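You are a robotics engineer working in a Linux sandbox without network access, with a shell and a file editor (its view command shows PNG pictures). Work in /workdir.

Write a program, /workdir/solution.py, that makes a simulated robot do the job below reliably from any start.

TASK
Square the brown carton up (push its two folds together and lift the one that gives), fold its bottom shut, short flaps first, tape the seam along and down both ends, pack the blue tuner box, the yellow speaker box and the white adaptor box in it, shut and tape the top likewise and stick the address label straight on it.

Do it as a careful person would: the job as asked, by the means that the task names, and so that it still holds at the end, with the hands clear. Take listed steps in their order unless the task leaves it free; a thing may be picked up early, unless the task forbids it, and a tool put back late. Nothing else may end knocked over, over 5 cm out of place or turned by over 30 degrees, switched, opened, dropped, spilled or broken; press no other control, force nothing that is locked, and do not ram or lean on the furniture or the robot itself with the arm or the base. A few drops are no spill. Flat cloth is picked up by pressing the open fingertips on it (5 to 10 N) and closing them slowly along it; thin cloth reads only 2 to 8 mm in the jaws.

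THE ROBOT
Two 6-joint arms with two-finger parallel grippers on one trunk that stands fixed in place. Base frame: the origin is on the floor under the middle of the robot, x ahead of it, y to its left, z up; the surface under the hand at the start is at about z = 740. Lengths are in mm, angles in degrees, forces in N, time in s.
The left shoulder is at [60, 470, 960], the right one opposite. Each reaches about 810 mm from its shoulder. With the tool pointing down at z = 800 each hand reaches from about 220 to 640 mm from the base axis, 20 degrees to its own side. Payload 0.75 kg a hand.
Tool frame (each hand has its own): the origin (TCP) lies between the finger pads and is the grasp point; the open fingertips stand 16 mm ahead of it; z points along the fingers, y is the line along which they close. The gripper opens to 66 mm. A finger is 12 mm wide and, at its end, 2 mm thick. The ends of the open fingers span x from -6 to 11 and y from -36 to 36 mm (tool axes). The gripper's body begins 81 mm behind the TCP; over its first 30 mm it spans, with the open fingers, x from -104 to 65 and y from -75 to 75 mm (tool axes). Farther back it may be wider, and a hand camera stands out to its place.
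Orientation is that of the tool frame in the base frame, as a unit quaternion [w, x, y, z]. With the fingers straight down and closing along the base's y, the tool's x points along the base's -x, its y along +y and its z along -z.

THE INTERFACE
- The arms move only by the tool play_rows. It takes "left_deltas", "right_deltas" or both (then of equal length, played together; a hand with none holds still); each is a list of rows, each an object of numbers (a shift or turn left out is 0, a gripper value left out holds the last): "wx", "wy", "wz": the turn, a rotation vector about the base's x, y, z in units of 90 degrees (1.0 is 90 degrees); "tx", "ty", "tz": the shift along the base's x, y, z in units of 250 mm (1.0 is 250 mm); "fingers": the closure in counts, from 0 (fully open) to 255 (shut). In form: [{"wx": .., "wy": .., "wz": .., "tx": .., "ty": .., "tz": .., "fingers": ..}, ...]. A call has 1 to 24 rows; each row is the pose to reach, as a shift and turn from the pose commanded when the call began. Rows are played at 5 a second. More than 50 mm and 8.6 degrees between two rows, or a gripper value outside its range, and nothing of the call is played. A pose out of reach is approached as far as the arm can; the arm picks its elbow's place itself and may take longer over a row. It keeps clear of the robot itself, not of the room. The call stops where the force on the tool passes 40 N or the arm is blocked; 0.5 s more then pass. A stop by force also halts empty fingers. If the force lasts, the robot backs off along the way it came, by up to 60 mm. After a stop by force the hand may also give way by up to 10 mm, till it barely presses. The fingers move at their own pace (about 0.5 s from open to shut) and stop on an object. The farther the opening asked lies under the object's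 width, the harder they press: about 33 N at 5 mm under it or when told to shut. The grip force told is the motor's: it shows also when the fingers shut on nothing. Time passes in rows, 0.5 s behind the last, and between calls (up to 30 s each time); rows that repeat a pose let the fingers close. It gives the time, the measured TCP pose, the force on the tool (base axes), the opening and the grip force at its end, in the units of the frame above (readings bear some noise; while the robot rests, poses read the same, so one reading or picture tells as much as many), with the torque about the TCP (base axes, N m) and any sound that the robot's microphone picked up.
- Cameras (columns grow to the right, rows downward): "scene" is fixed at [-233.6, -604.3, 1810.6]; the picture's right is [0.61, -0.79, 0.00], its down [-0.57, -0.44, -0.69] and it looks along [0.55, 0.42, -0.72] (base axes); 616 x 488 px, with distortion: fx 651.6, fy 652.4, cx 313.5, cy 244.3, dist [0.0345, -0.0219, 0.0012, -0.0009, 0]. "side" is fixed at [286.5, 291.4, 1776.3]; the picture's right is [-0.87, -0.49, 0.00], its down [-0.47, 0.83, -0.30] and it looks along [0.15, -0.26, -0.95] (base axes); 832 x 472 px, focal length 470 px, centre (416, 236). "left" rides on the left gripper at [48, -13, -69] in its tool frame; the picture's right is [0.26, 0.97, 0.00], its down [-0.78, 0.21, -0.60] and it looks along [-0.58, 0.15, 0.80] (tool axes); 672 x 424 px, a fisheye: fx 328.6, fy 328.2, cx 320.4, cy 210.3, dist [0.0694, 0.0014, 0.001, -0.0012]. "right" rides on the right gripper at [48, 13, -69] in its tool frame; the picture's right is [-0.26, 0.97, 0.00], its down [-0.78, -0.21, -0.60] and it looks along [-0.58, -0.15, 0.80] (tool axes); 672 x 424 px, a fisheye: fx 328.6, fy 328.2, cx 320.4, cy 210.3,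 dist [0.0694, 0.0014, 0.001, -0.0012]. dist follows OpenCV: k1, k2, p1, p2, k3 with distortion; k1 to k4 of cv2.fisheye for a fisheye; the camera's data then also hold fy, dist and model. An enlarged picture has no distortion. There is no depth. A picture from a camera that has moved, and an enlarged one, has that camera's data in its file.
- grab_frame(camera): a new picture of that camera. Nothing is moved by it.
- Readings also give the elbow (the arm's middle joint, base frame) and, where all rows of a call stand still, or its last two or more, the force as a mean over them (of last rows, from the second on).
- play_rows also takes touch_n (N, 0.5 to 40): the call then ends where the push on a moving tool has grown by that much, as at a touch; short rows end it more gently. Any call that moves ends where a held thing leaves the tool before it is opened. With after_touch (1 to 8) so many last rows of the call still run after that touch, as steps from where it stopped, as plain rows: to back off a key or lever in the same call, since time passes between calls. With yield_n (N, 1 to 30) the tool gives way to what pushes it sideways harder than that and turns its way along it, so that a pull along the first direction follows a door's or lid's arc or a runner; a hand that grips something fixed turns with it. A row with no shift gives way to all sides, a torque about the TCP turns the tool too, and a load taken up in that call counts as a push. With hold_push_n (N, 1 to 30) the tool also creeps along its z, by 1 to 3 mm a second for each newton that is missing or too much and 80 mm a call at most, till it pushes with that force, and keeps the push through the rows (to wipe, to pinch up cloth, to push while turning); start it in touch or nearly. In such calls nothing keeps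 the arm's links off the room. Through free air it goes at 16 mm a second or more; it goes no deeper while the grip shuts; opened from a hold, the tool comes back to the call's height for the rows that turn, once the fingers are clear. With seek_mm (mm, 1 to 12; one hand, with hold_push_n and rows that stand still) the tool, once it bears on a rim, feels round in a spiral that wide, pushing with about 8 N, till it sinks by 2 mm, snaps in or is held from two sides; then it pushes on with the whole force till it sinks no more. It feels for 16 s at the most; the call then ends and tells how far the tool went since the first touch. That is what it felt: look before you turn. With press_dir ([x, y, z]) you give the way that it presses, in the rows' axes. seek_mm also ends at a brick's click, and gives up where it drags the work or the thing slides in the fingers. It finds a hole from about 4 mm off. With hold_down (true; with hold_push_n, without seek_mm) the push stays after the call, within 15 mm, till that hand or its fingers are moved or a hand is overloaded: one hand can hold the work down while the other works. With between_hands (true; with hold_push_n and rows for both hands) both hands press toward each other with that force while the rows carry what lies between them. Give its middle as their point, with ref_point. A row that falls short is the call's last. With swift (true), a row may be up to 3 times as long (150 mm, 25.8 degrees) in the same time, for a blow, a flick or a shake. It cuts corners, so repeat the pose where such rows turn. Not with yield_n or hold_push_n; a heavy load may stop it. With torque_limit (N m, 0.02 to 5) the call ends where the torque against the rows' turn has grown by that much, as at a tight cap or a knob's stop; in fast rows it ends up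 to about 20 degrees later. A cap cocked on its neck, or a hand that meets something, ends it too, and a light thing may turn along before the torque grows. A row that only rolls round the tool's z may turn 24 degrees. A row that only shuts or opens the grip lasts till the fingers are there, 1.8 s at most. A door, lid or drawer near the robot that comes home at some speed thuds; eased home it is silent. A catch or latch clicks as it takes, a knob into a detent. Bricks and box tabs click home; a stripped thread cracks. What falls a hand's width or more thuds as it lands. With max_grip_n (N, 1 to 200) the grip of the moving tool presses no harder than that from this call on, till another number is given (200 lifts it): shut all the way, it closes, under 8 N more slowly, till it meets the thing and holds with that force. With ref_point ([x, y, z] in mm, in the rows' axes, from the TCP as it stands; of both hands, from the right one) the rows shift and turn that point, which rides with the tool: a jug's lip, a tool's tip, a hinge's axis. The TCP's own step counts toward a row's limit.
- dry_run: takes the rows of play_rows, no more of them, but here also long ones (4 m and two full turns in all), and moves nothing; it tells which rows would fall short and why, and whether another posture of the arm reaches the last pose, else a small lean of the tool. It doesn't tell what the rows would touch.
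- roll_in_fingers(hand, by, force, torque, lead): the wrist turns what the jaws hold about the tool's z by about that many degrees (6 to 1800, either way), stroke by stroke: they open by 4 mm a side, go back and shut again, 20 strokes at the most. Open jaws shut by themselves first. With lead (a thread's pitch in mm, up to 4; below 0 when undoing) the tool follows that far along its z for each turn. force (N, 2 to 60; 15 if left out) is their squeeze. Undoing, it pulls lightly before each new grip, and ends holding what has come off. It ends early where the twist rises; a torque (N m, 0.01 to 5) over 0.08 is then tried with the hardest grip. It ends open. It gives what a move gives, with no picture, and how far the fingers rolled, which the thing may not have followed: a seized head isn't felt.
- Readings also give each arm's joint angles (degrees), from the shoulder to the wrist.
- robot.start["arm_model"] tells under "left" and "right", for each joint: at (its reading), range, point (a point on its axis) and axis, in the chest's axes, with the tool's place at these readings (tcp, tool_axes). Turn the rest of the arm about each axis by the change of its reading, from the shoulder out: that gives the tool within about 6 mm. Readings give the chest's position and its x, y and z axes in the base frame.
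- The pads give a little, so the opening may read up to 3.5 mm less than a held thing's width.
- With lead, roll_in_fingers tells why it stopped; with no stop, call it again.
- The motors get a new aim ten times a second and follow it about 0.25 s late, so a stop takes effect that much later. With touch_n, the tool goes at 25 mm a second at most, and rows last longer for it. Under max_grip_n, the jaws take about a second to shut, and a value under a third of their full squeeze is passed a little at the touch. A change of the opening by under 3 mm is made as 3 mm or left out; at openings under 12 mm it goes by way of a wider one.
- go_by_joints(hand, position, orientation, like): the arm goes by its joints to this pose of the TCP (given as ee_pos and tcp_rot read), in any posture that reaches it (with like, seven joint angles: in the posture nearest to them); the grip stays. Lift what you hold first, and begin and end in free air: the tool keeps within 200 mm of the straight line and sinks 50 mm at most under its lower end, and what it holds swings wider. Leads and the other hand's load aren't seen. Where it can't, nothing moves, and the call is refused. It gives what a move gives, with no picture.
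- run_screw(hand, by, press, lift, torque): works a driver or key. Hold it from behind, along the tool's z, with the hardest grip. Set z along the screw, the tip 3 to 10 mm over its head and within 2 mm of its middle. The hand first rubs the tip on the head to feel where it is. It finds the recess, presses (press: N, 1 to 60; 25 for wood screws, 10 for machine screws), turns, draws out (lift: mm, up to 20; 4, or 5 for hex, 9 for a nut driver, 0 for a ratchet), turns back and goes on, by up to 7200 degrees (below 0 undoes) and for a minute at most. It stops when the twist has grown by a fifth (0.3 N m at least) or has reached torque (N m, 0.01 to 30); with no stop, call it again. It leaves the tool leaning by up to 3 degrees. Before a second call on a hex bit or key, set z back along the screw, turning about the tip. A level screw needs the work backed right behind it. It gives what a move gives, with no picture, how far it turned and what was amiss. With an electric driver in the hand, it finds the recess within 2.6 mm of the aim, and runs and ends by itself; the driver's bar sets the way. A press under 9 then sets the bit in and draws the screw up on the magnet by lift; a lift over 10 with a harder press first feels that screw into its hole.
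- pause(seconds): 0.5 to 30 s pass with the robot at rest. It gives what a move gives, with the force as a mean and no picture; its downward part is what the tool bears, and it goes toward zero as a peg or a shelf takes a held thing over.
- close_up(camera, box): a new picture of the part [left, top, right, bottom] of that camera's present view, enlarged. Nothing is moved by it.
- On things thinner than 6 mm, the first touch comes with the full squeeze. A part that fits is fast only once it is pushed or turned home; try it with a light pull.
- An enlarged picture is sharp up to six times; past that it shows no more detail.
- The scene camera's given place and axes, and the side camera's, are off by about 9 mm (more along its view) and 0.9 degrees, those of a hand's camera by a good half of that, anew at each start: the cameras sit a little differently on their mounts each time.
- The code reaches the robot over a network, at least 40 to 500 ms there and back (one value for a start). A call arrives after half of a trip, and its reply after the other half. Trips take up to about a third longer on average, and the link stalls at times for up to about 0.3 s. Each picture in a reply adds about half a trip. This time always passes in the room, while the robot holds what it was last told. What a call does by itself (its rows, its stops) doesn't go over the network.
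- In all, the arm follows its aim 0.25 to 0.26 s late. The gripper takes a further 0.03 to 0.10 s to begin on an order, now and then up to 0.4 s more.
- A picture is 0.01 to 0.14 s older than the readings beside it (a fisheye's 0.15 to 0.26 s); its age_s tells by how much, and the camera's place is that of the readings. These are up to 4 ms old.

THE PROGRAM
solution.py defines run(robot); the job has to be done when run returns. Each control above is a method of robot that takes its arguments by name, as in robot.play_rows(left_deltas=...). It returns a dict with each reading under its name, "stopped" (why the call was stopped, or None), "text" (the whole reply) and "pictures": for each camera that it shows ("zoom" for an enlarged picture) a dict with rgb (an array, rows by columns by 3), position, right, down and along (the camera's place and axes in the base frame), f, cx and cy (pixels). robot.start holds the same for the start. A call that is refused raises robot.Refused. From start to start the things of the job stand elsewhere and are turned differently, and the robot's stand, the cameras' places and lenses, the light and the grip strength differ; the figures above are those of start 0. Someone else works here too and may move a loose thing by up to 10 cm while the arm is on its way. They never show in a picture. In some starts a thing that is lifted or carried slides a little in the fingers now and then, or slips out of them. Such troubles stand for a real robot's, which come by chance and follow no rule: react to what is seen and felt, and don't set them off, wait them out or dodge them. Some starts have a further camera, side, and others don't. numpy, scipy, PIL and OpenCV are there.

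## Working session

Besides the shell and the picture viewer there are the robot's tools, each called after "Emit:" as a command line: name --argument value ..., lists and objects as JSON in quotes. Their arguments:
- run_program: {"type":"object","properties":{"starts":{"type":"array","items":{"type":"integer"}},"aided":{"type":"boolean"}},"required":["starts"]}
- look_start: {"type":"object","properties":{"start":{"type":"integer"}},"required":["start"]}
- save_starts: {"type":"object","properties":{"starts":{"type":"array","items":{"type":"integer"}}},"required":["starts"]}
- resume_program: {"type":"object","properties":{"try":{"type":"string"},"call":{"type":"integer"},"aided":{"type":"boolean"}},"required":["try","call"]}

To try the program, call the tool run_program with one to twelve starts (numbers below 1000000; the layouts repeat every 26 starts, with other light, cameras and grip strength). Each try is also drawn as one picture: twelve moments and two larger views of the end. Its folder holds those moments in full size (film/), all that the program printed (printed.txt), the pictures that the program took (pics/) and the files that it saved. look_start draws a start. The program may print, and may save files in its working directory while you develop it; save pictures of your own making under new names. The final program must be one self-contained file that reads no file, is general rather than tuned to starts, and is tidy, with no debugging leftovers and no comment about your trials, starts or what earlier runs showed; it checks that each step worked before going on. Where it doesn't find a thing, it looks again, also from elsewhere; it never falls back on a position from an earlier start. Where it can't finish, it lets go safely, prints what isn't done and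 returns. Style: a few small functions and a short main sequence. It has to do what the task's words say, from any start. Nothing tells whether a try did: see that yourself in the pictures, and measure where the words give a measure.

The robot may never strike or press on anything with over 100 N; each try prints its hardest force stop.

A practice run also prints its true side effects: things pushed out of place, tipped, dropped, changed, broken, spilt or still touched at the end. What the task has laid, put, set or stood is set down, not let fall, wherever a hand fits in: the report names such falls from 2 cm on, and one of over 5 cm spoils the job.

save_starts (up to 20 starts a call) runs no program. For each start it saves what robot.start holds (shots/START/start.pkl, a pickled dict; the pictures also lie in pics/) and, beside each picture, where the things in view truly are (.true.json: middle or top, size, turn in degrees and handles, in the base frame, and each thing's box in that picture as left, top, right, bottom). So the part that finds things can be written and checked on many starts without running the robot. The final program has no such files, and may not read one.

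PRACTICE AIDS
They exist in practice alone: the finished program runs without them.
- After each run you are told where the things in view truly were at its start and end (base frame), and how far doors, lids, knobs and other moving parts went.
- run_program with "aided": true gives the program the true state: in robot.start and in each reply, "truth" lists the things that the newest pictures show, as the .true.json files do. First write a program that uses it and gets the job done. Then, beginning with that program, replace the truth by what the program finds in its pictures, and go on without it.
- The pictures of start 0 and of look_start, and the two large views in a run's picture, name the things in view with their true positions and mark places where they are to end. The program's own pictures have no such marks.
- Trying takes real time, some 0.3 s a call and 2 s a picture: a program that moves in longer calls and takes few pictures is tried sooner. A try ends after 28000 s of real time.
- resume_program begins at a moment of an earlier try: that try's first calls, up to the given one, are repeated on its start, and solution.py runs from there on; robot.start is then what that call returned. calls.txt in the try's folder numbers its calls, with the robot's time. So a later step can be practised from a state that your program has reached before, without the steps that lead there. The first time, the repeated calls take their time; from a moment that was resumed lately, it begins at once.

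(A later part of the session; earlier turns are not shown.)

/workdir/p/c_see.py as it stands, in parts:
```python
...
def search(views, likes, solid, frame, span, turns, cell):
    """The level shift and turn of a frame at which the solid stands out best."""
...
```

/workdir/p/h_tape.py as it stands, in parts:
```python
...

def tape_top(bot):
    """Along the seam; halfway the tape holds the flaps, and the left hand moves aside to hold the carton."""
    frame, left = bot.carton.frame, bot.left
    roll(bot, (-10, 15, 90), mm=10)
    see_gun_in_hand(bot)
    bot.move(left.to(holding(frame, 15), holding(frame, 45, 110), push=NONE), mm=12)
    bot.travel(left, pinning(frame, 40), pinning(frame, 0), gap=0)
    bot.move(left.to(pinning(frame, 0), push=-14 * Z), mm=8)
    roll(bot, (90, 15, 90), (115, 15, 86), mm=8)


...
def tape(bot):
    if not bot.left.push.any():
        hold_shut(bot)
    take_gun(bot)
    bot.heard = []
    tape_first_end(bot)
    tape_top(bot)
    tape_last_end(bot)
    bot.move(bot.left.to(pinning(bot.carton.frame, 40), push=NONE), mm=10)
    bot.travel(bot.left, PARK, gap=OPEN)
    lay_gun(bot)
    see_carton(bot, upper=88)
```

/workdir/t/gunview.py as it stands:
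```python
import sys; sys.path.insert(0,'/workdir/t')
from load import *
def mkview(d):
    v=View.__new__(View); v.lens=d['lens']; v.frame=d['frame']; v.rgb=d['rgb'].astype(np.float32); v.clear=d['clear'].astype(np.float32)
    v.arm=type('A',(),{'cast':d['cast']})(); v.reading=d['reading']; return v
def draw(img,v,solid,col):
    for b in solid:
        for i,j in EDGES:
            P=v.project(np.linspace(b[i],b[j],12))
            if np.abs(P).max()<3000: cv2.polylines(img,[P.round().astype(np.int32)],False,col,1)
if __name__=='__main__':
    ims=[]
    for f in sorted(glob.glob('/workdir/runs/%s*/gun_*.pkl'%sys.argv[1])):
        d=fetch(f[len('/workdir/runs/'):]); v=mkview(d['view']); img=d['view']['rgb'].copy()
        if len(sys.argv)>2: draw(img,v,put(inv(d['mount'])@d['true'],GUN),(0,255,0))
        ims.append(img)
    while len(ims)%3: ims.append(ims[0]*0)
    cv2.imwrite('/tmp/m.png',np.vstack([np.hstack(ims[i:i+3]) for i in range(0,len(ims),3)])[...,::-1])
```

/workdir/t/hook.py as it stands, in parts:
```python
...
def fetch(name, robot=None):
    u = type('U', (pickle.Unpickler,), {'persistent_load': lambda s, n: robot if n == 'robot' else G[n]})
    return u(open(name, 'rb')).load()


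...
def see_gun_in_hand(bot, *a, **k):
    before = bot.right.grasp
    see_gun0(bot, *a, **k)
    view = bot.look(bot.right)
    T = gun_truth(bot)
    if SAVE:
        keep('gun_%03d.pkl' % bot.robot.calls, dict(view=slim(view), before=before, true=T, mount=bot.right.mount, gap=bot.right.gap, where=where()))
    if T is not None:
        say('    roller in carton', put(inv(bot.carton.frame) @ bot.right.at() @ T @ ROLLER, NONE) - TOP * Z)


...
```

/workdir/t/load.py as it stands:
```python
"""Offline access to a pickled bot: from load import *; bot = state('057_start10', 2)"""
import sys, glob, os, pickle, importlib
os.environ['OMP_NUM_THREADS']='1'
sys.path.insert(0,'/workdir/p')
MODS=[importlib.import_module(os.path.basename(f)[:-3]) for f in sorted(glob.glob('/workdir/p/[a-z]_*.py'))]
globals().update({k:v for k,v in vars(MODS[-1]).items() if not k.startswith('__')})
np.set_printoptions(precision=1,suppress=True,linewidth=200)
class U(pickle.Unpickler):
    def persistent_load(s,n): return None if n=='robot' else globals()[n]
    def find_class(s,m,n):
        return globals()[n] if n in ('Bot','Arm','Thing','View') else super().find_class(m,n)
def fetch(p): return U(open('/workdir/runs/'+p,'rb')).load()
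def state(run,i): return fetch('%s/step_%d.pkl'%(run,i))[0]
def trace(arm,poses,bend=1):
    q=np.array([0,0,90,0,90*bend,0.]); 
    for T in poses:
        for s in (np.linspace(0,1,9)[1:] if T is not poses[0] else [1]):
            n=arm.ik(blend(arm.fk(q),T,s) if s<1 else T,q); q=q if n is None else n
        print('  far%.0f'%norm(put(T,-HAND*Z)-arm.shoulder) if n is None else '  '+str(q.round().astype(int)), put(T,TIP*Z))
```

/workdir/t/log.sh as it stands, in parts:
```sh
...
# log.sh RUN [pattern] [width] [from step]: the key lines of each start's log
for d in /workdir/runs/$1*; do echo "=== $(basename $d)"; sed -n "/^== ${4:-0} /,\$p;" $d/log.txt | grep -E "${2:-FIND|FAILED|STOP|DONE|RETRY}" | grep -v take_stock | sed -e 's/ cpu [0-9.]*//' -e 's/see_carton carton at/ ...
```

Emit:
run_program --starts '[7,3,9,21]' --aided true

```text
start 7: the program ran to its end; ended at 645 s after 266 calls; force stops 0; side effects: none; picture: runs/063_start7/film.png
truly, at the start (base frame, mm): brown carton middle [391.0, 70.0, 742.0], turned -90.0 degrees; blue tuner box middle [547.0, 318.0, 768.0], turned -86.0 degrees; brown carton inside top [346.0, 70.0, 829.0], turned -90.0 degrees; yellow speaker box middle [452.0, 317.0, 766.0], turned -89.0 degrees; white adaptor box middle [352.0, 316.0, 772.0], turned -92.0 degrees; address label middle [513.0, -354.0, 823.0], turned -95.0 degrees; brown carton back wall middle [391.0, -100.0, 752.0], turned to 178.0 degrees (shut 90.0, open 0.0); brown carton back bottom flap middle [298.0, -100.0, 752.0], turned to 0.1 degrees (shut 90.0, open 0.0); brown carton right wall middle [392.0, -135.0, 745.0], turned to 2.0 degrees (shut 90.0, open 0.0); brown carton right bottom flap middle [302.0, -136.0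, 745.0], turned to -0.1 degrees (shut 90.0, open 0.0); brown carton back top flap middle [485.0, -99.0, 752.0], turned to 0.1 degrees (shut 90.0, open 0.0); order board middle [442.0, 317.0, 744.0], turned -89.0 degrees; brown carton right top flap middle [482.0, -135.0, 745.0], turned to -0.1 degrees (shut 90.0, open 0.0); brown carton front bottom flap middle [297.0, 69.0, 742.0], turned to -0.0 degrees (shut 90.0, open 0.0); brown carton left wall middle [390.0, 105.0, 749.0], turned to 2.0 degrees (shut 90.0, open 0.0); brown carton left bottom flap middle [300.0, 105.0, 749.0], turned to 0.1 degrees (shut 90.0, open 0.0)
truly, at the end (base frame, mm): brown carton middle [337.0, -85.0, 876.0], turned -34.0 degrees; blue tuner box middle [547.0, 318.0, 768.0], turned -86.0 degrees; brown carton inside top [387.0, -14.0, 921.0], turned -34.0 degrees; yellow speaker box middle [452.0, 317.0, 766.0], turned -89.0 degrees; white adaptor box middle [352.0, 316.0, 772.0], turned -92.0 degrees; address label middle [513.0, -354.0, 823.0], turned -95.0 degrees; brown carton left wall middle [289.0, 53.0, 876.0], turned to 87.7 degrees (shut 90.0, open 0.0); brown carton left bottom flap middle [323.0, 28.0, 919.0], turned to 95.2 degrees (shut 90.0, open 0.0); brown carton left top flap middle [288.0, 54.0, 787.0], turned to -1.1 degrees (shut 90.0, open 0.0); brown carton front bottom flap middle [357.0, -57.0, 953.0], turned to 53.4 degrees (shut 90.0, open 0.0); brown carton back bottom flap middle [421.0, 25.0, 953.0], turned to 53.5 degrees (shut 90.0, open 0.0); brown carton back wall middle [441.0, 54.0, 876.0], turned to 92.3 degrees (shut 90.0, open 0.0); brown carton right bottom flap middle [455.0, -59.0, 920.0], turned to 94.6 degrees (shut 90.0, open 0.0);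 brown carton front top flap middle [338.0, -85.0, 783.0], turned to 1.2 degrees (shut 90.0, open 0.0); brown carton back top flap middle [441.0, 54.0, 783.0], turned to 0.5 degrees (shut 90.0, open 0.0); brown carton right wall middle [490.0, -85.0, 876.0], turned to 87.7 degrees (shut 90.0, open 0.0)
truly, parts that move: brown carton back wall turns from 90 (shut) to 0 (open) degrees: 178 at the start, 45 to 178 on the way, 92.3 at the end; brown carton back bottom flap turns from 90 (shut) to 0 (open) degrees: 0.1 at the start, -10.4 to 90.4 on the way, 53.5 at the end; brown carton right wall turns from 90 (shut) to 0 (open) degrees: 2 at the start, 2 to 135 on the way, 87.7 at the end; brown carton right bottom flap turns from 90 (shut) to 0 (open) degrees: -0.1 at the start, -0.1 to 163.9 on the way, 94.6 at the end; brown carton back top flap turns from 90 (shut) to 0 (open) degrees: 0.1 at the start, -1.5 to 1.9 on the way, 0.5 at the end; brown carton right top flap turns from 90 (shut) to 0 (open) degrees: -0.1 at the start, -0.1 to 1 on the way, 0.6 at the end; brown carton front bottom flap turns from 90 (shut) to 0 (open) degrees: -0 at the start, -2.2 to 90.4 on the way, 53.4 at the end; brown carton left wall turns from 90 (shut) to 0 (open) degrees: 2 at the start, 2 to 135 on the way, 87.7 at the end
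failed in turn_back Trouble("right hand out of reach, approached as far as the arm can: row 14 (row 14: the arm can't ta

start 3: the program ran to its end; ended at 577 s after 268 calls; force stops 0; side effects: none; picture: runs/063_start3/film.png
truly, at the start (base frame, mm): brown carton middle [452.0, 1.0, 743.0], turned -78.0 degrees; blue tuner box middle [570.0, 303.0, 768.0], turned -82.0 degrees; brown carton inside top [409.0, -7.0, 830.0], turned -78.0 degrees; yellow speaker box middle [475.0, 296.0, 766.0], turned -86.0 degrees; white adaptor box middle [376.0, 289.0, 772.0], turned -89.0 degrees; address label middle [545.0, -349.0, 823.0], turned -93.0 degrees; brown carton back bottom flap middle [395.0, -184.0, 754.0], turned to -0.0 degrees (shut 90.0, open 0.0); brown carton front bottom flap middle [360.0, -18.0, 743.0], turned to -0.1 degrees (shut 90.0, open 0.0); brown carton left bottom flap middle [357.0, 17.0, 750.0], turned to 0.1 degrees (shut 90.0, open 0.0); brown carton right bottom flap middle [406.0, -218.0, 748.0], turned to 0.4 degrees (shut 90.0, open 0.0); brown carton back wall middle [487.0, -165.0, 754.0], turned to 178.0 degrees (shut 90.0, open 0.0); brown carton left wall middle [445.0, 36.0, 749.0], turned to 2.0 degrees (shut 90.0, open 0.0); brown carton right wall middle [494.0, -200.0, 747.0], turned to 2.0 degrees (shut 90.0, open 0.0); order board middle [465.0, 296.0, 744.0], turned -86.0 degrees; brown carton back top flap middle [579.0, -146.0, 753.0], turned to 0.0 degrees (shut 90.0, open 0.0); brown carton front top flap middle [544.0, 20.0, 743.0], turned to 0.2 degrees (shut 90.0, open 0.0)
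truly, at the end (base frame, mm): brown carton middle [297.0, 3.0, 876.0], turned -5.0 degrees; blue tuner box middle [570.0, 303.0, 768.0], turned -83.0 degrees; brown carton inside top [304.0, 89.0, 921.0], turned -5.0 degrees; yellow speaker box middle [475.0, 297.0, 766.0], turned -86.0 degrees; white adaptor box middle [376.0, 290.0, 772.0], turned -89.0 degrees; address label middle [545.0, -349.0, 823.0], turned -93.0 degrees; brown carton left wall middle [185.0, 99.0, 876.0], turned to 88.4 degrees (shut 90.0, open 0.0); brown carton left bottom flap middle [228.0, 95.0, 921.0], turned to 93.0 degrees (shut 90.0, open 0.0); brown carton left top flap middle [186.0, 99.0, 787.0], turned to 0.9 degrees (shut 90.0, open 0.0); brown carton back bottom flap middle [313.0, 141.0, 953.0], turned to 53.3 degrees (shut 90.0, open 0.0); brown carton front bottom flap middle [300.0, 33.0, 958.0], turned to 44.4 degrees (shut 90.0, open 0.0); brown carton back wall middle [316.0, 175.0, 876.0], turned to 91.6 degrees (shut 90.0, open 0.0); brown carton right bottom flap middle [385.0, 83.0, 921.0], turned to 92.6 degrees (shut 90.0, open 0.0); brown carton back top flap middle [316.0, 174.0, 783.0], turned to 1.9 degrees (shut 90.0, open 0.0); brown carton front top flap middle [297.0, 2.0, 783.0], turned to -0.7 degrees (shut 90.0, open 0.0); brown carton right wall middle [428.0, 78.0, 876.0], turned to 88.4 degrees (shut 90.0, open 0.0)
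truly, parts that move: brown carton back bottom flap turns from 90 (shut) to 0 (open) degrees: -0 at the start, -8.8 to 90.4 on the way, 53.3 at the end; brown carton front bottom flap turns from 90 (shut) to 0 (open) degrees: -0.1 at the start, -2.5 to 90.3 on the way, 44.4 at the end; brown carton left bottom flap turns from 90 (shut) to 0 (open) degrees: 0.1 at the start, 0.1 to 165.1 on the way, 93 at the end; brown carton right bottom flap turns from 90 (shut) to 0 (open) degrees: 0.4 at the start, 0.4 to 163 on the way, 92.6 at the end; brown carton back wall turns from 90 (shut) to 0 (open) degrees: 178 at the start, 45 to 178 on the way, 91.6 at the end; brown carton left wall turns from 90 (shut) to 0 (open) degrees: 2 at the start, 2 to 135 on the way, 88.4 at the end; brown carton right wall turns from 90 (shut) to 0 (open) degrees: 2 at the start, 2 to 135 on the way, 88.4 at the end; brown carton back top flap turns from 90 (shut) to 0 (open) degrees: 0 at the start, -0.6 to 11 on the way, 1.9 at the end
failed in turn_back Trouble('a pose is out of reach')

start 9: the program ran to its end; ended at 785 s after 327 calls; force stops 0; side effects: none; picture: runs/063_start9/film.png
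truly, at the start (base frame, mm): blue tuner box middle [646.0, 381.0, 768.0], turned -87.0 degrees; brown carton inside top [444.0, 93.0, 830.0], turned -104.0 degrees; yellow speaker box middle [551.0, 382.0, 766.0], turned -90.0 degrees; white adaptor box middle [451.0, 383.0, 772.0], turned -94.0 degrees; address label middle [597.0, -250.0, 823.0], turned -97.0 degrees; brown carton back bottom flap middle [356.0, -61.0, 755.0], turned to 0.0 degrees (shut 90.0, open 0.0); brown carton right bottom flap middle [351.0, -96.0, 748.0], turned to -0.0 degrees (shut 90.0, open 0.0); brown carton back wall middle [447.0, -83.0, 755.0], turned to 178.0 degrees (shut 90.0, open 0.0); brown carton right wall middle [439.0, -118.0, 748.0], turned to 2.0 degrees (shut 90.0, open 0.0); brown carton front bottom flap middle [396.0, 104.0, 743.0], turned to -0.1 degrees (shut 90.0, open 0.0); brown carton left bottom flap middle [408.0, 137.0, 750.0], turned to 0.1 degrees (shut 90.0, open 0.0); order board middle [541.0, 382.0, 744.0], turned -91.0 degrees; brown carton back top flap middle [538.0, -105.0, 755.0], turned to 0.0 degrees (shut 90.0, open 0.0); brown carton left wall middle [495.0, 116.0, 750.0], turned to 2.0 degrees (shut 90.0, open 0.0); brown carton right top flap middle [526.0, -139.0, 748.0], turned to 0.3 degrees (shut 90.0, open 0.0); brown carton front top flap middle [578.0, 60.0, 743.0], turned to -0.0 degrees (shut 90.0, open 0.0)
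truly, at the end (base frame, mm): brown carton middle [484.0, 47.0, 792.0], turned -88.0 degrees; blue tuner box middle [646.0, 381.0, 768.0], turned -87.0 degrees; brown carton inside top [398.0, 44.0, 748.0], turned -88.0 degrees; yellow speaker box middle [551.0, 382.0, 766.0], turned -90.0 degrees; white adaptor box middle [451.0, 385.0, 772.0], turned -94.0 degrees; address label middle [597.0, -249.0, 823.0], turned -97.0 degrees; brown carton right top flap middle [402.0, -76.0, 882.0], turned to 0.1 degrees (shut 90.0, open 0.0); brown carton right wall middle [402.0, -76.0, 792.0], turned to 91.2 degrees (shut 90.0, open 0.0); brown carton right bottom flap middle [401.0, -32.0, 748.0], turned to 92.7 degrees (shut 90.0, open 0.0); brown carton back top flap middle [311.0, 45.0, 886.0], turned to 0.6 degrees (shut 90.0, open 0.0); brown carton front top flap middle [484.0, 47.0, 886.0], turned to 0.4 degrees (shut 90.0, open 0.0); brown carton back wall middle [311.0, 45.0, 792.0], turned to 88.8 degrees (shut 90.0, open 0.0); brown carton back bottom flap middle [354.0, 46.0, 742.0], turned to 90.2 degrees (shut 90.0, open 0.0); brown carton front bottom flap middle [441.0, 46.0, 742.0], turned to 90.2 degrees (shut 90.0, open 0.0); packing board middle [521.0, -296.0, 744.0], turned -97.0 degrees; brown carton left top flap middle [393.0, 168.0, 882.0], turned to 0.2 degrees (shut 90.0, open 0.0)
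truly, parts that move: brown carton back bottom flap turns from 90 (shut) to 0 (open) degrees: 0 at the start, -10.2 to 90.6 on the way, 90.2 at the end; brown carton right bottom flap turns from 90 (shut) to 0 (open) degrees: -0 at the start, -0 to 167.4 on the way, 92.7 at the end; brown carton back wall turns from 90 (shut) to 0 (open) degrees: 178 at the start, 45 to 178 on the way, 88.8 at the end; brown carton right wall turns from 90 (shut) to 0 (open) degrees: 2 at the start, 2 to 135 on the way, 91.2 at the end; brown carton front bottom flap turns from 90 (shut) to 0 (open) degrees: -0.1 at the start, -2.6 to 90.5 on the way, 90.2 at the end; brown carton left bottom flap turns from 90 (shut) to 0 (open) degrees: 0.1 at the start, -0.1 to 170.7 on the way, 91.8 at the end; brown carton back top flap turns from 90 (shut) to 0 (open) degrees: 0 at the start, -0.7 to 1.6 on the way, 0.6 at the end; brown carton left wall turns from 90 (shut) to 0 (open) degrees: 2 at the start, 2 to 135 on the way, 91.2 at the end
failed in set_upright Trouble("left hand out of reach, approached as far as the arm can: row 10 (row 10: the arm can't tak

start 21: the program ran to its end; ended at 1236 s after 587 calls; force stops 0; side effects: none; picture: runs/063_start21/film.png
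truly, at the start (base frame, mm): brown carton middle [485.0, 22.0, 742.0], turned -83.0 degrees; blue tuner box middle [448.0, 450.0, 768.0], turned 11.0 degrees; brown carton inside top [441.0, 17.0, 829.0], turned -83.0 degrees; yellow speaker box middle [460.0, 356.0, 766.0], turned 7.0 degrees; white adaptor box middle [472.0, 257.0, 772.0], turned 4.0 degrees; address label middle [583.0, -357.0, 823.0], turned -92.0 degrees; brown carton back bottom flap middle [411.0, -157.0, 753.0], turned to -0.6 degrees (shut 90.0, open 0.0); brown carton right bottom flap middle [419.0, -192.0, 746.0], turned to 1.0 degrees (shut 90.0, open 0.0); brown carton front bottom flap middle [391.0, 11.0, 742.0], turned to -0.0 degrees (shut 90.0, open 0.0); brown carton back wall middle [504.0, -147.0, 752.0], turned to 178.0 degrees (shut 90.0, open 0.0); brown carton left bottom flap middle [391.0, 47.0, 749.0], turned to 0.0 degrees (shut 90.0, open 0.0); brown carton right wall middle [508.0, -182.0, 745.0], turned to 2.0 degrees (shut 90.0, open 0.0); brown carton left wall middle [481.0, 57.0, 749.0], turned to 2.0 degrees (shut 90.0, open 0.0); brown carton back top flap middle [597.0, -136.0, 752.0], turned to 0.0 degrees (shut 90.0, open 0.0); order board middle [461.0, 346.0, 744.0], turned 7.0 degrees; brown carton right top flap middle [597.0, -171.0, 745.0], turned to 0.1 degrees (shut 90.0, open 0.0)
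truly, at the end (base frame, mm): brown carton middle [454.0, 60.0, 792.0], turned -28.0 degrees; blue tuner box middle [367.0, 6.0, 767.0], turned 58.0 degrees; brown carton inside top [413.0, -17.0, 748.0], turned -28.0 degrees; yellow speaker box middle [355.0, 8.0, 805.0], turned -121.0 degrees; white adaptor box middle [421.0, -27.0, 767.0], turned 64.0 degrees; address label middle [387.0, -55.0, 845.0], turned 62.0 degrees; brown carton left top flap middle [347.0, 21.0, 839.0], turned to 90.0 degrees (shut 90.0, open 0.0); brown carton back top flap middle [397.0, -58.0, 843.0], turned to 90.2 degrees (shut 90.0, open 0.0); brown carton front top flap middle [433.0, 22.0, 843.0], turned to 90.2 degrees (shut 90.0, open 0.0); brown carton back wall middle [377.0, -96.0, 792.0], turned to 92.2 degrees (shut 90.0, open 0.0); brown carton left wall middle [308.0, 40.0, 792.0], turned to 87.8 degrees (shut 90.0, open 0.0); brown carton right top flap middle [484.0, -57.0, 839.0], turned to 90.4 degrees (shut 90.0, open 0.0); brown carton right wall middle [523.0, -76.0, 792.0], turned to 87.8 degrees (shut 90.0, open 0.0); brown carton left bottom flap middle [347.0, 21.0, 745.0], turned to 89.7 degrees (shut 90.0, open 0.0); brown carton back bottom flap middle [397.0, -58.0, 742.0], turned to 90.0 degrees (shut 90.0, open 0.0); brown carton front bottom flap middle [433.0, 22.0, 742.0], turned to 90.0 degrees (shut 90.0, open 0.0)
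truly, parts that move: brown carton back bottom flap turns from 90 (shut) to 0 (open) degrees: -0.6 at the start, -10.3 to 90.4 on the way, 90 at the end; brown carton right bottom flap turns from 90 (shut) to 0 (open) degrees: 1 at the start, 0.7 to 165 on the way, 89.9 at the end; brown carton front bottom flap turns from 90 (shut) to 0 (open) degrees: -0 at the start, -2.6 to 90.4 on the way, 90 at the end; brown carton back wall turns from 90 (shut) to 0 (open) degrees: 178 at the start, 45 to 178 on the way, 92.2 at the end; brown carton left bottom flap turns from 90 (shut) to 0 (open) degrees: 0 at the start, 0 to 170.9 on the way, 89.7 at the end; brown carton right wall turns from 90 (shut) to 0 (open) degrees: 2 at the start, 2 to 135 on the way, 87.8 at the end; brown carton left wall turns from 90 (shut) to 0 (open) degrees: 2 at the start, 2 to 135 on the way, 87.8 at the end; brown carton back top flap turns from 90 (shut) to 0 (open) degrees: 0 at the start, -1.8 to 90.3 on the way, 90.2 at the end
```

View /workdir/runs/063_start21/film.png

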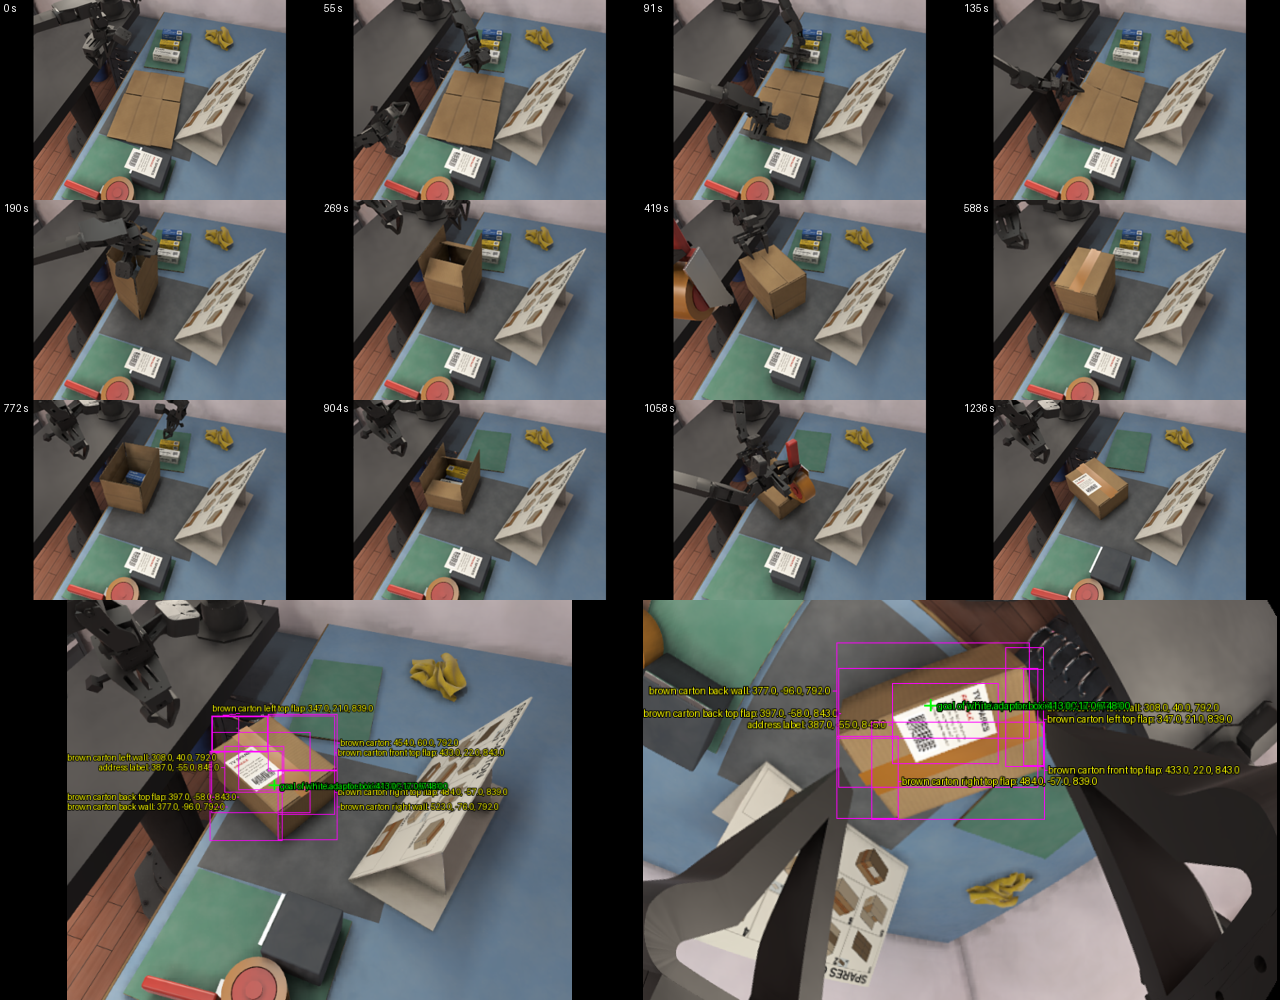

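```bash
cd /workdir && cat > t/tapelog.sh <<'E'
#!/bin/bash
# tapelog.sh RUNDIR: one line per roll
python3 - "$@" <<'P'
import sys,re,glob
for d in sorted(sum([glob.glob('/workdir/runs/'+a+'*') for a in sys.argv[1:]],[])):
    print('==',d[14:]); last=''
    for l in open(d+'/log.txt'):
        if l.startswith('  #'):
            m=re.match(r'  #(\d+) t\d+ (\S+) (\w) tip\S+ \S+ \S+ (e.*?\]\[.*?\]) gap(\S+) q\[.*?\]( P\[.*?\])? (.*)',l)
            if m: last='#%s %s %s g%s %s'%(m[1],m[2].replace('tape_','').replace('/roll','')[:9],m[4],m[5],m[7].strip())
            if 'hold_shut' in l or ('tape_top' in l and ' l ' in l and 'P[' in l): print(last)
        elif l.startswith('GUN'):
            m=re.search(r'gun \[(.*?)\] droop (\S+) twist (\S+) roller \[(.*?)\] \(est \[(.*?)\]',l); import numpy as np
            a,b,c=(np.array(m[i].split(),float) for i in (1,4,5)); gun='x%.0f z%.0f d%.0f tw%.0f'%(a[0],a[2],float(m[2]),float(m[3])); err=' '.join('%.0f'%v for v in b-c)
        elif 'roller in carton' in l:
            m=re.search(r'carton \[(.*?)\]',l); w=re.search(r'wanted \((.*)\)',l)
            print(last if w else last[:14]+' SEE err '+err,'|',gun,'| at',' '.join('%.0f'%float(v) for v in m[1].split()),'/',w[1].replace(',','') if w else '')
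P
E
chmod +x t/tapelog.sh; t/tapelog.sh 063_start7 063_start3
```

```text
== 063_start3
#161 hold_shut e[1 -1 4][0 0 0] g65.6 
#162 tape/hold e[1 -4 11][-1 -1 0] g64.9 
#163 tape/hold e[1 -3 4][0 -1 -1] g64.9 
#191 tape/take SEE err -12 6 -34 | x-45 z-4 d-19 tw-0 | at -259 -211 205 / 
#194 first_end SEE err -2 10 5 | x-44 z1 d-19 tw-1 | at -29 -166 85 / 
#197 first_end e[0 0 -2][0 0 0] g21.8  | x-46 z2 d-20 tw-0 | at 3 -141 -40 / -150 -40 94
#199 first_end e[0 2 -3][0 0 0] g22.2  | x-46 z2 d-18 tw-3 | at 8 -123 -40 / -137 -40 94 3
#201 first_end e[0 2 -3][-1 -1 0] g25.3 rip | x-49 z1 d-12 tw-15 | at 27 -125 -43 / -137 -40 94 15
#203 first_end e[-1 2 -4][-1 0 0] g26.8  | x-50 z0 d-11 tw-19 | at 31 -125 -12 / -137 -8 94 19
#205 first_end e[0 0 -3][0 1 0] g21.8  | x-54 z2 d-11 tw-1 | at 30 -128 -15 / -139 -8 92
#207 first_end e[1 0 -2][0 0 0] g21.8  | x-54 z1 d-11 tw-1 | at 30 -119 14 / -127 22 90
#209 first_end e[5 -4 -2][-1 -1 -1] g22.0  | x-53 z1 d-11 tw-2 | at 30 -120 7 / -113 15 90
#211 first_end e[4 -4 0][-1 -2 -1] g22.9  | x-52 z0 d-10 tw-6 | at 32 -120 8 / -95 15 90
#213 top e[12 -10 -7][-4 -3 -3] g30.1  | x-53 z-1 d-7 tw-26 | at 34 -120 8 / -10 15 90
#213 top e[12  SEE err 17 -75 37 | x-54 z-2 d-7 tw-25 | at 33 -118 7 / 
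#220 tape/top e[-3 1 -6][0 1 0] g0.0 
#221 top e[19 -8 -14][-3 -2 -3] g28.8  | x-65 z-4 d9 tw-22 | at 89 9 6 / 115 15 86
#223 last_end e[28 -11 -7][-3 -2 -4] g30.4  | x-67 z-4 d4 tw-25 | at 75 16 26 / 142 14 76
#225 last_end e[1 -1 5][0 -2 0] g27.5 snap | x-66 z-5 d-2 tw-20 | at 58 82 45 / 141 -10 40
#225 last_end  SEE err 30 -70 50 | x-66 z-5 d-2 tw-20 | at 58 82 45 / 
#229 last_end e[5 -1 7][0 -2 -1] g26.2  | x-65 z-5 d-2 tw-16 | at 58 76 46 / 136 -12 38 -3
#231 last_end e[8 -2 7][0 -2 -1] g22.9  | x-63 z-6 d-2 tw-6 | at 58 76 46 / 135 -10 38 -13
#233 last_end e[3 0 10][0 -4 0] g23.1  | x-63 z-5 d-3 tw-7 | at 58 71 46 / 135 -38 38 -17
#235 last_end e[15 -7 12][-1 -5 -3] g22.0  | x-62 z-10 d-32 tw-2 | at -50 69 -6 / 136 -38 58 -12
#237 last_end e[14 -6 4][-2 -5 -3] g26.0  | x-67 z-10 d-32 tw-16 | at -52 75 -9 / 142 -36 52
#239 last_end e[14 -5 4][-1 -4 -2] g26.4  | x-69 z-10 d-32 tw-18 | at -53 92 -2 / 162 -32 50
== 063_start7
#160 hold_shut e[0 -1 2][0 0 0] g65.9 
#161 tape/hold e[0 -3 12][-1 -1 -1] g66.0 
#162 tape/hold e[0 -1 3][0 -1 -1] g65.3 
#190 tape/take SEE err -14 -0 136 | x-60 z-4 d33 tw0 | at -152 -329 265 / 
#193 first_end SEE err -18 -1 134 | x-56 z-3 d33 tw0 | at 131 -176 113 / 
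#196 first_end e[1 0 -1][0 0 0] g21.7  | x-56 z-4 d34 tw-0 | at 132 -155 -5 / -150 -40 94
#198 first_end e[-6 9 -3][1 2 1] g21.7  | x-55 z-4 d34 tw0 | at 134 -116 -2 / -137 -40 94 3
#200 first_end e[-7 11 -4][1 2 1] g21.7  | x-54 z-3 d34 tw1 | at 132 -82 14 / -137 -40 94 15
#202 first_end e[-9 13 -1][1 2 2] g21.7  | x-54 z-3 d34 tw0 | at 133 -72 55 / -137 -8 94 19
#204 first_end e[0 1 -2][0 1 0] g21.7  | x-55 z-3 d34 tw1 | at 131 -139 28 / -139 -8 92
#206 first_end e[1 0 -1][0 0 0] g21.7  | x-55 z-4 d33 tw0 | at 131 -130 58 / -127 22 90
#208 first_end e[-1 3 -8][0 1 0] g21.7  | x-55 z-5 d34 tw1 | at 131 -110 44 / -113 15 90
#210 first_end e[0 3 -19][-1 1 0] g21.7  | x-55 z-4 d34 tw1 | at 128 -91 30 / -95 15 90
#212 top e[0 3 -17][-2 1 0] g21.7  | x-54 z-5 d34 tw1 | at 125 -8 31 / -10 15 90
#212 top e[0 3 SEE err -18 -2 133 | x-54 z-6 d34 tw0 | at 126 -9 31 / 
#219 tape/top e[3 1 6][-1 0 1] g0.0 
#220 top e[23 -11 -9][-3 -3 -3] g28.9  | x-57 z-7 d26 tw-22 | at 106 1 33 / 115 15 86
#222 last_end e[32 -14 -3][-3 -4 -4] g32.2  | x-61 z-8 d23 tw-26 | at 98 8 54 / 142 14 76
#224 last_end e[-2 -1 12][0 -2 1] g22.4  | x-66 z-10 d8 tw-4 | at 54 113 13 / 141 -10 40
#224 last_end  SEE err 4 -20 6 | x-66 z-10 d8 tw-4 | at 54 113 13 / 
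#228 last_end e[6 -2 5][-1 -2 0] g21.8  | x-69 z-12 d17 tw-2 | at 38 108 11 / 136 -12 38 -3
#230 last_end e[12 -3 -1][-1 0 -1] g21.7  | x-70 z-12 d17 tw1 | at 39 87 25 / 135 -10 38 -13
#232 last_end e[12 -3 0][-1 -1 -1] g21.7  | x-71 z-12 d17 tw1 | at 40 78 11 / 135 -38 38 -17
#234 last_end e[12 -6 16][-1 -5 -1] g21.7  | x-68 z-11 d17 tw-1 | at 42 63 13 / 136 -38 58 -12
#236 last_end e[1 -2 16][-1 -4 0] g24.3  | x-67 z-11 d18 tw-10 | at 47 95 13 / 142 -36 52
#238 last_end e[1 -1 13][0 -3 0] g24.2  | x-68 z-11 d18 tw-11 | at 45 117 13 / 162 -32 50
```

```bash
cd /workdir && grep -E "take_gun|bend_over" runs/063_start7/log.txt | head -24 | cut -c1-150; grep -E "take_gun" runs/063_start{3,9,21}/log.txt | grep -E "GUN|FIND|/grip|-[4-8][0-9] -?[0-9]\] " | cut -c10-190; python3 - <<'E'
import sys; sys.path.insert(0,'/workdir/t')
from gunview import *
ims=[fetch(f)['view']['rgb'] for f in ['063_start7/gun_190.pkl','063_start3/gun_191.pkl','063_start3/gun_194.pkl']]
cv2.imwrite('/tmp/m.png',np.hstack(ims)[...,::-1])
E
```

```text
  #163 t423 take_gun/travel r tip[349 -485 971] e[0 -1 -2][0 0 0] gap65.9 q[-9 -9 114 8 78 -7]  
FIND #164 tape/take_gun tape gun at [413 -475 777] yaw -5.5 moved [-3 2 0][0 0 -1] [] found 0.71 cpu 0.1 | 
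  #165 t427 take_gun/travel r tip[365 -488 901] e[0 0 0][0 0 0] gap51.9 q[-6 -2 121 4 63 -97]  
  #166 t431 take_gun/travel r tip[366 -487 846] e[-1 1 0][0 0 0] gap51.9 q[-3 3 127 0 50 -169]  
  #167 t433 tape/take_gun r tip[366 -487 802] e[-1 0 1][0 0 0] gap51.9 q[-3 10 129 0 41 -169]  
  #168 t435 tape/take_gun r tip[367 -486 756] e[0 1 0][0 0 0] gap51.9 q[-3 18 130 0 32 -169]  
  #169 t437 take_gun/grip r tip[366 -487 756] e[-1 1 0][0 0 1] gap23.5 q[-3 18 130 0 32 -169]  
  #170 t439 tape/take_gun r tip[366 -486 783] e[-1 1 -3][0 0 1] gap21.8 q[-3 13 130 0 37 -169]  
  #171 t444 tape/take_gun r tip[368 -487 1052] e[1 0 -4][0 0 1] gap21.7 q[-3 -9 99 0 91 -169]  
  #172 t448 tape/take_gun r tip[341 -451 1048] e[1 1 -2][0 0 0] gap21.7 q[4 -20 110 0 82 -79]  
  #173 t452 tape/take_gun r tip[315 -424 1040] e[1 1 -1][0 0 0] gap21.7 q[10 -30 120 0 75 1]  
  #174 t457 bend_over/travel r tip[459 -399 1172] e[0 0 -3][0 1 0] gap21.7 q[10 -30 120 2 20 -2]  
  #175 t458 take_gun/bend_over r tip[471 -398 1229] e[0 -1 -3][0 1 0] gap21.7 q[10 -30 120 -2 5 2]  
  #176 t460 take_gun/bend_over r tip[472 -396 1257] e[0 1 -6][0 1 0] gap21.7 q[10 -30 120 0 -3 1]  
  #177 t462 take_gun/bend_over r tip[460 -397 1320] e[1 2 -4][0 1 0] gap21.7 q[10 -30 120 0 -20 0]  
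  #178 t465 tape/take_gun r tip[401 -409 1409] e[0 1 -1][0 0 0] gap21.7 q[10 -30 120 0 -48 0]  
  #180 t467 tape/take_gun r tip[382 -413 1425] e[1 0 -2][0 1 0] gap21.7 q[10 -30 120 0 -55 0]  
  #182 t470 tape/take_gun r tip[359 -417 1440] e[0 0 -1][0 0 0] gap21.7 q[10 -30 120 0 -62 0]  
  #184 t472 tape/take_gun r tip[336 -422 1451] e[1 0 -1][0 0 0] gap21.7 q[10 -30 120 0 -69 0]  
  #186 t474 tape/take_gun r tip[309 -426 1460] e[-1 0 0][0 0 0] gap21.7 q[10 -30 120 0 -76 0]  
  #188 t477 tape/take_gun r tip[283 -430 1464] e[-1 1 0][0 0 0] gap21.7 q[10 -30 120 0 -83 0]  
  #190 t482 tape/take_gun r tip[458 -399 1324] e[-1 1 0][0 0 0] gap21.7 q[11 -30 120 2 -20 -2]  
GUN #192 tape/take_gun tcp in gun [-59.7 -18.3  -4.3] droop 33.2 twist 0.4 roller [169.7  34.8 103.2] (est [183.6  35.  -32.5])
  #246 t591 bend_over/travel r tip[462 -401 1322] e[2 -1 -1][0 0 0] gap21.8 q[10 -30 120 0 -20 0]  
start3/log.txt:FIND #165 tape/take_gun tape gun at [454 -478 777] yaw -4.7 moved [-2 -2 0][0 0 -2] [] found 0.75 cpu 0.1 | 
start3/log.txt:  #170 t394 take_gun/grip r tip[408 -490 755] e[0 1 -1][0 0 1] gap23.5 q[-3 23 121 0 36 -170]  
start3/log.txt:  #179 t419 tape/take_gun r tip[400 -409 1410] e[-1 0 -1][0 0 0] gap22.0 q[10 -30 120 0 -48 0]  
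start3/log.txt:  #181 t421 tape/take_gun r tip[380 -412 1426] e[-1 1 -1][0 0 0] gap21.8 q[10 -30 120 0 -55 0]  
start3/log.txt:  #183 t423 tape/take_gun r tip[358 -416 1440] e[-1 1 -1][0 0 0] gap21.8 q[10 -30 120 0 -62 0]  
start3/log.txt:  #185 t425 tape/take_gun r tip[334 -421 1451] e[-1 0 -1][0 0 0] gap21.8 q[10 -30 120 0 -69 0]  
start3/log.txt:  #187 t426 tape/take_gun r tip[309 -425 1459] e[-2 1 -1][0 0 0] gap21.8 q[10 -30 120 0 -76 0]  
start3/log.txt:  #189 t428 tape/take_gun r tip[282 -430 1464] e[-2 0 -1][0 0 0] gap21.8 q[10 -30 120 0 -83 0]  
start3/log.txt:GUN #193 tape/take_gun tcp in gun [-44.7 -10.   -4. ] droop -19.1 twist -0.5 roller [171.8  40.6 -66.3] (est [183.6  35.  -32.5])
start9/log.txt:FIND #162 tape/take_gun tape gun at [501 -366 777] yaw -7.6 moved [0 3 0][0 0 0] [] found 0.74 cpu 0.1 | 
start9/log.txt:  #167 t415 take_gun/grip r tip[452 -380 755] e[-1 -3 -1][0 0 0] gap21.6 q[13 30 108 0 43 -160]  
start9/log.txt:  #176 t442 tape/take_gun r tip[400 -410 1412] e[-1 -1 1][0 0 0] gap21.6 q[10 -30 120 0 -48 0]  
start9/log.txt:  #178 t444 tape/take_gun r tip[380 -414 1429] e[-1 0 2][0 0 0] gap21.6 q[10 -30 120 0 -55 1]  
start9/log.txt:  #180 t446 tape/take_gun r tip[360 -418 1441] e[1 0 0][0 1 0] gap21.6 q[10 -30 120 0 -61 0]  
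start9/log.txt:  #182 t448 tape/take_gun r tip[334 -423 1453] e[-1 -1 1][0 0 0] gap21.6 q[10 -30 120 0 -69 0]  
start9/log.txt:  #184 t450 tape/take_gun r tip[310 -426 1460] e[0 0 0][0 0 0] gap21.6 q[10 -30 120 0 -76 0]  
start9/log.txt:  #186 t452 tape/take_gun r tip[285 -429 1465] e[0 1 0][0 0 0] gap21.6 q[10 -30 120 0 -82 0]  
start9/log.txt:GUN #190 tape/take_gun tcp in gun [-47.3 -16.2  -5.8] droop -0.5 twist -1.2 roller [186.9  31.9 -10.1] (est [185.2  33.2 -10.1])
start21/log.txt:FIND #164 tape/take_gun tape gun at [485 -489 777] yaw -2.9 moved [-4 0 0][0 0 -2] [] found 0.81 cpu 0.1 | 
start21/log.txt:  #169 t381 take_gun/grip r tip[439 -504 755] e[0 0 -1][0 0 -1] gap23.5 q[-5 27 113 0 40 170]  
start21/log.txt:  #178 t407 tape/take_gun r tip[402 -410 1410] e[0 -1 -1][0 0 0] gap21.8 q[10 -30 120 0 -48 0]  
start21/log.txt:  #180 t408 tape/take_gun r tip[380 -414 1427] e[-1 0 0][0 0 0] gap21.8 q[10 -30 120 0 -55 0]  
start21/log.txt:  #182 t410 tape/take_gun r tip[359 -417 1440] e[0 0 -1][0 0 0] gap21.8 q[10 -30 120 0 -62 0]  
start21/log.txt:  #184 t412 tape/take_gun r tip[336 -421 1451] e[0 1 -1][0 0 0] gap21.8 q[10 -30 120 0 -69 0]  
start21/log.txt:  #186 t413 tape/take_gun r tip[311 -426 1459] e[1 0 -1][0 0 0] gap22.0 q[10 -30 120 0 -76 0]  
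start21/log.txt:  #188 t415 tape/take_gun r tip[284 -430 1464] e[0 0 -1][0 0 0] gap21.8 q[10 -30 120 0 -83 0]  
start21/log.txt:GUN #192 tape/take_gun tcp in gun [-45.3  -9.7   5.2] droop -18.9 twist 0.1 roller [175.2  42.6 -57.1] (est [183.6  35.  -32.5])
start21/log.txt:FIND #456 tape/take_gun tape gun at [502 -489 777] yaw 1.5 moved [17 -1 0][0 0 4] [] found 0.78 cpu 0.1 | 
start21/log.txt:  #461 t999 take_gun/grip r tip[456 -507 756] e[-1 1 0][0 0 -1] gap22.5 q[-5 29 109 0 42 169]  
start21/log.txt:  #470 t1025 tape/take_gun r tip[402 -409 1409] e[0 1 -1][0 0 0] gap21.8 q[10 -30 120 0 -48 0]  
start21/log.txt:  #472 t1026 tape/take_gun r tip[381 -413 1426] e[0 0 -2][0 0 0] gap21.8 q[10 -30 120 0 -55 0]  
start21/log.txt:  #474 t1028 tape/take_gun r tip[358 -417 1440] e[-1 0 -1][0 0 0] gap21.8 q[10 -30 120 0 -62 0]  
start21/log.txt:  #476 t1030 tape/take_gun r tip[335 -421 1451] e[0 0 -1][0 0 0] gap21.8 q[10 -30 120 0 -69 0]  
start21/log.txt:  #478 t1031 tape/take_gun r tip[311 -425 1458] e[1 1 -2][0 1 0] gap21.8 q[10 -30 120 0 -76 0]  
start21/log.txt:  #480 t1033 tape/take_gun r tip[284 -430 1464] e[-1 0 -1][0 0 0] gap22.0 q[10 -30 120 0 -83 0]  
start21/log.txt:GUN #484 tape/take_gun tcp in gun [-45.   -9.8   5.5] droop -19.5 twist -0.4 roller [174.7  41.  -58.5] (est [183.6  35.  -32.5])Traceback (most recent call last):
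  File "<stdin>", line 3, in <module>
  File "/workdir/t/load.py", line 12, in fetch
    def fetch(p): return U(open('/workdir/runs/'+p,'rb')).load()
                           ~~~~^^^^^^^^^^^^^^^^^^^^^^^^^
FileNotFoundError: [Errno 2] No such file or directory: '/workdir/runs/063_start7/gun_190.pkl'
```

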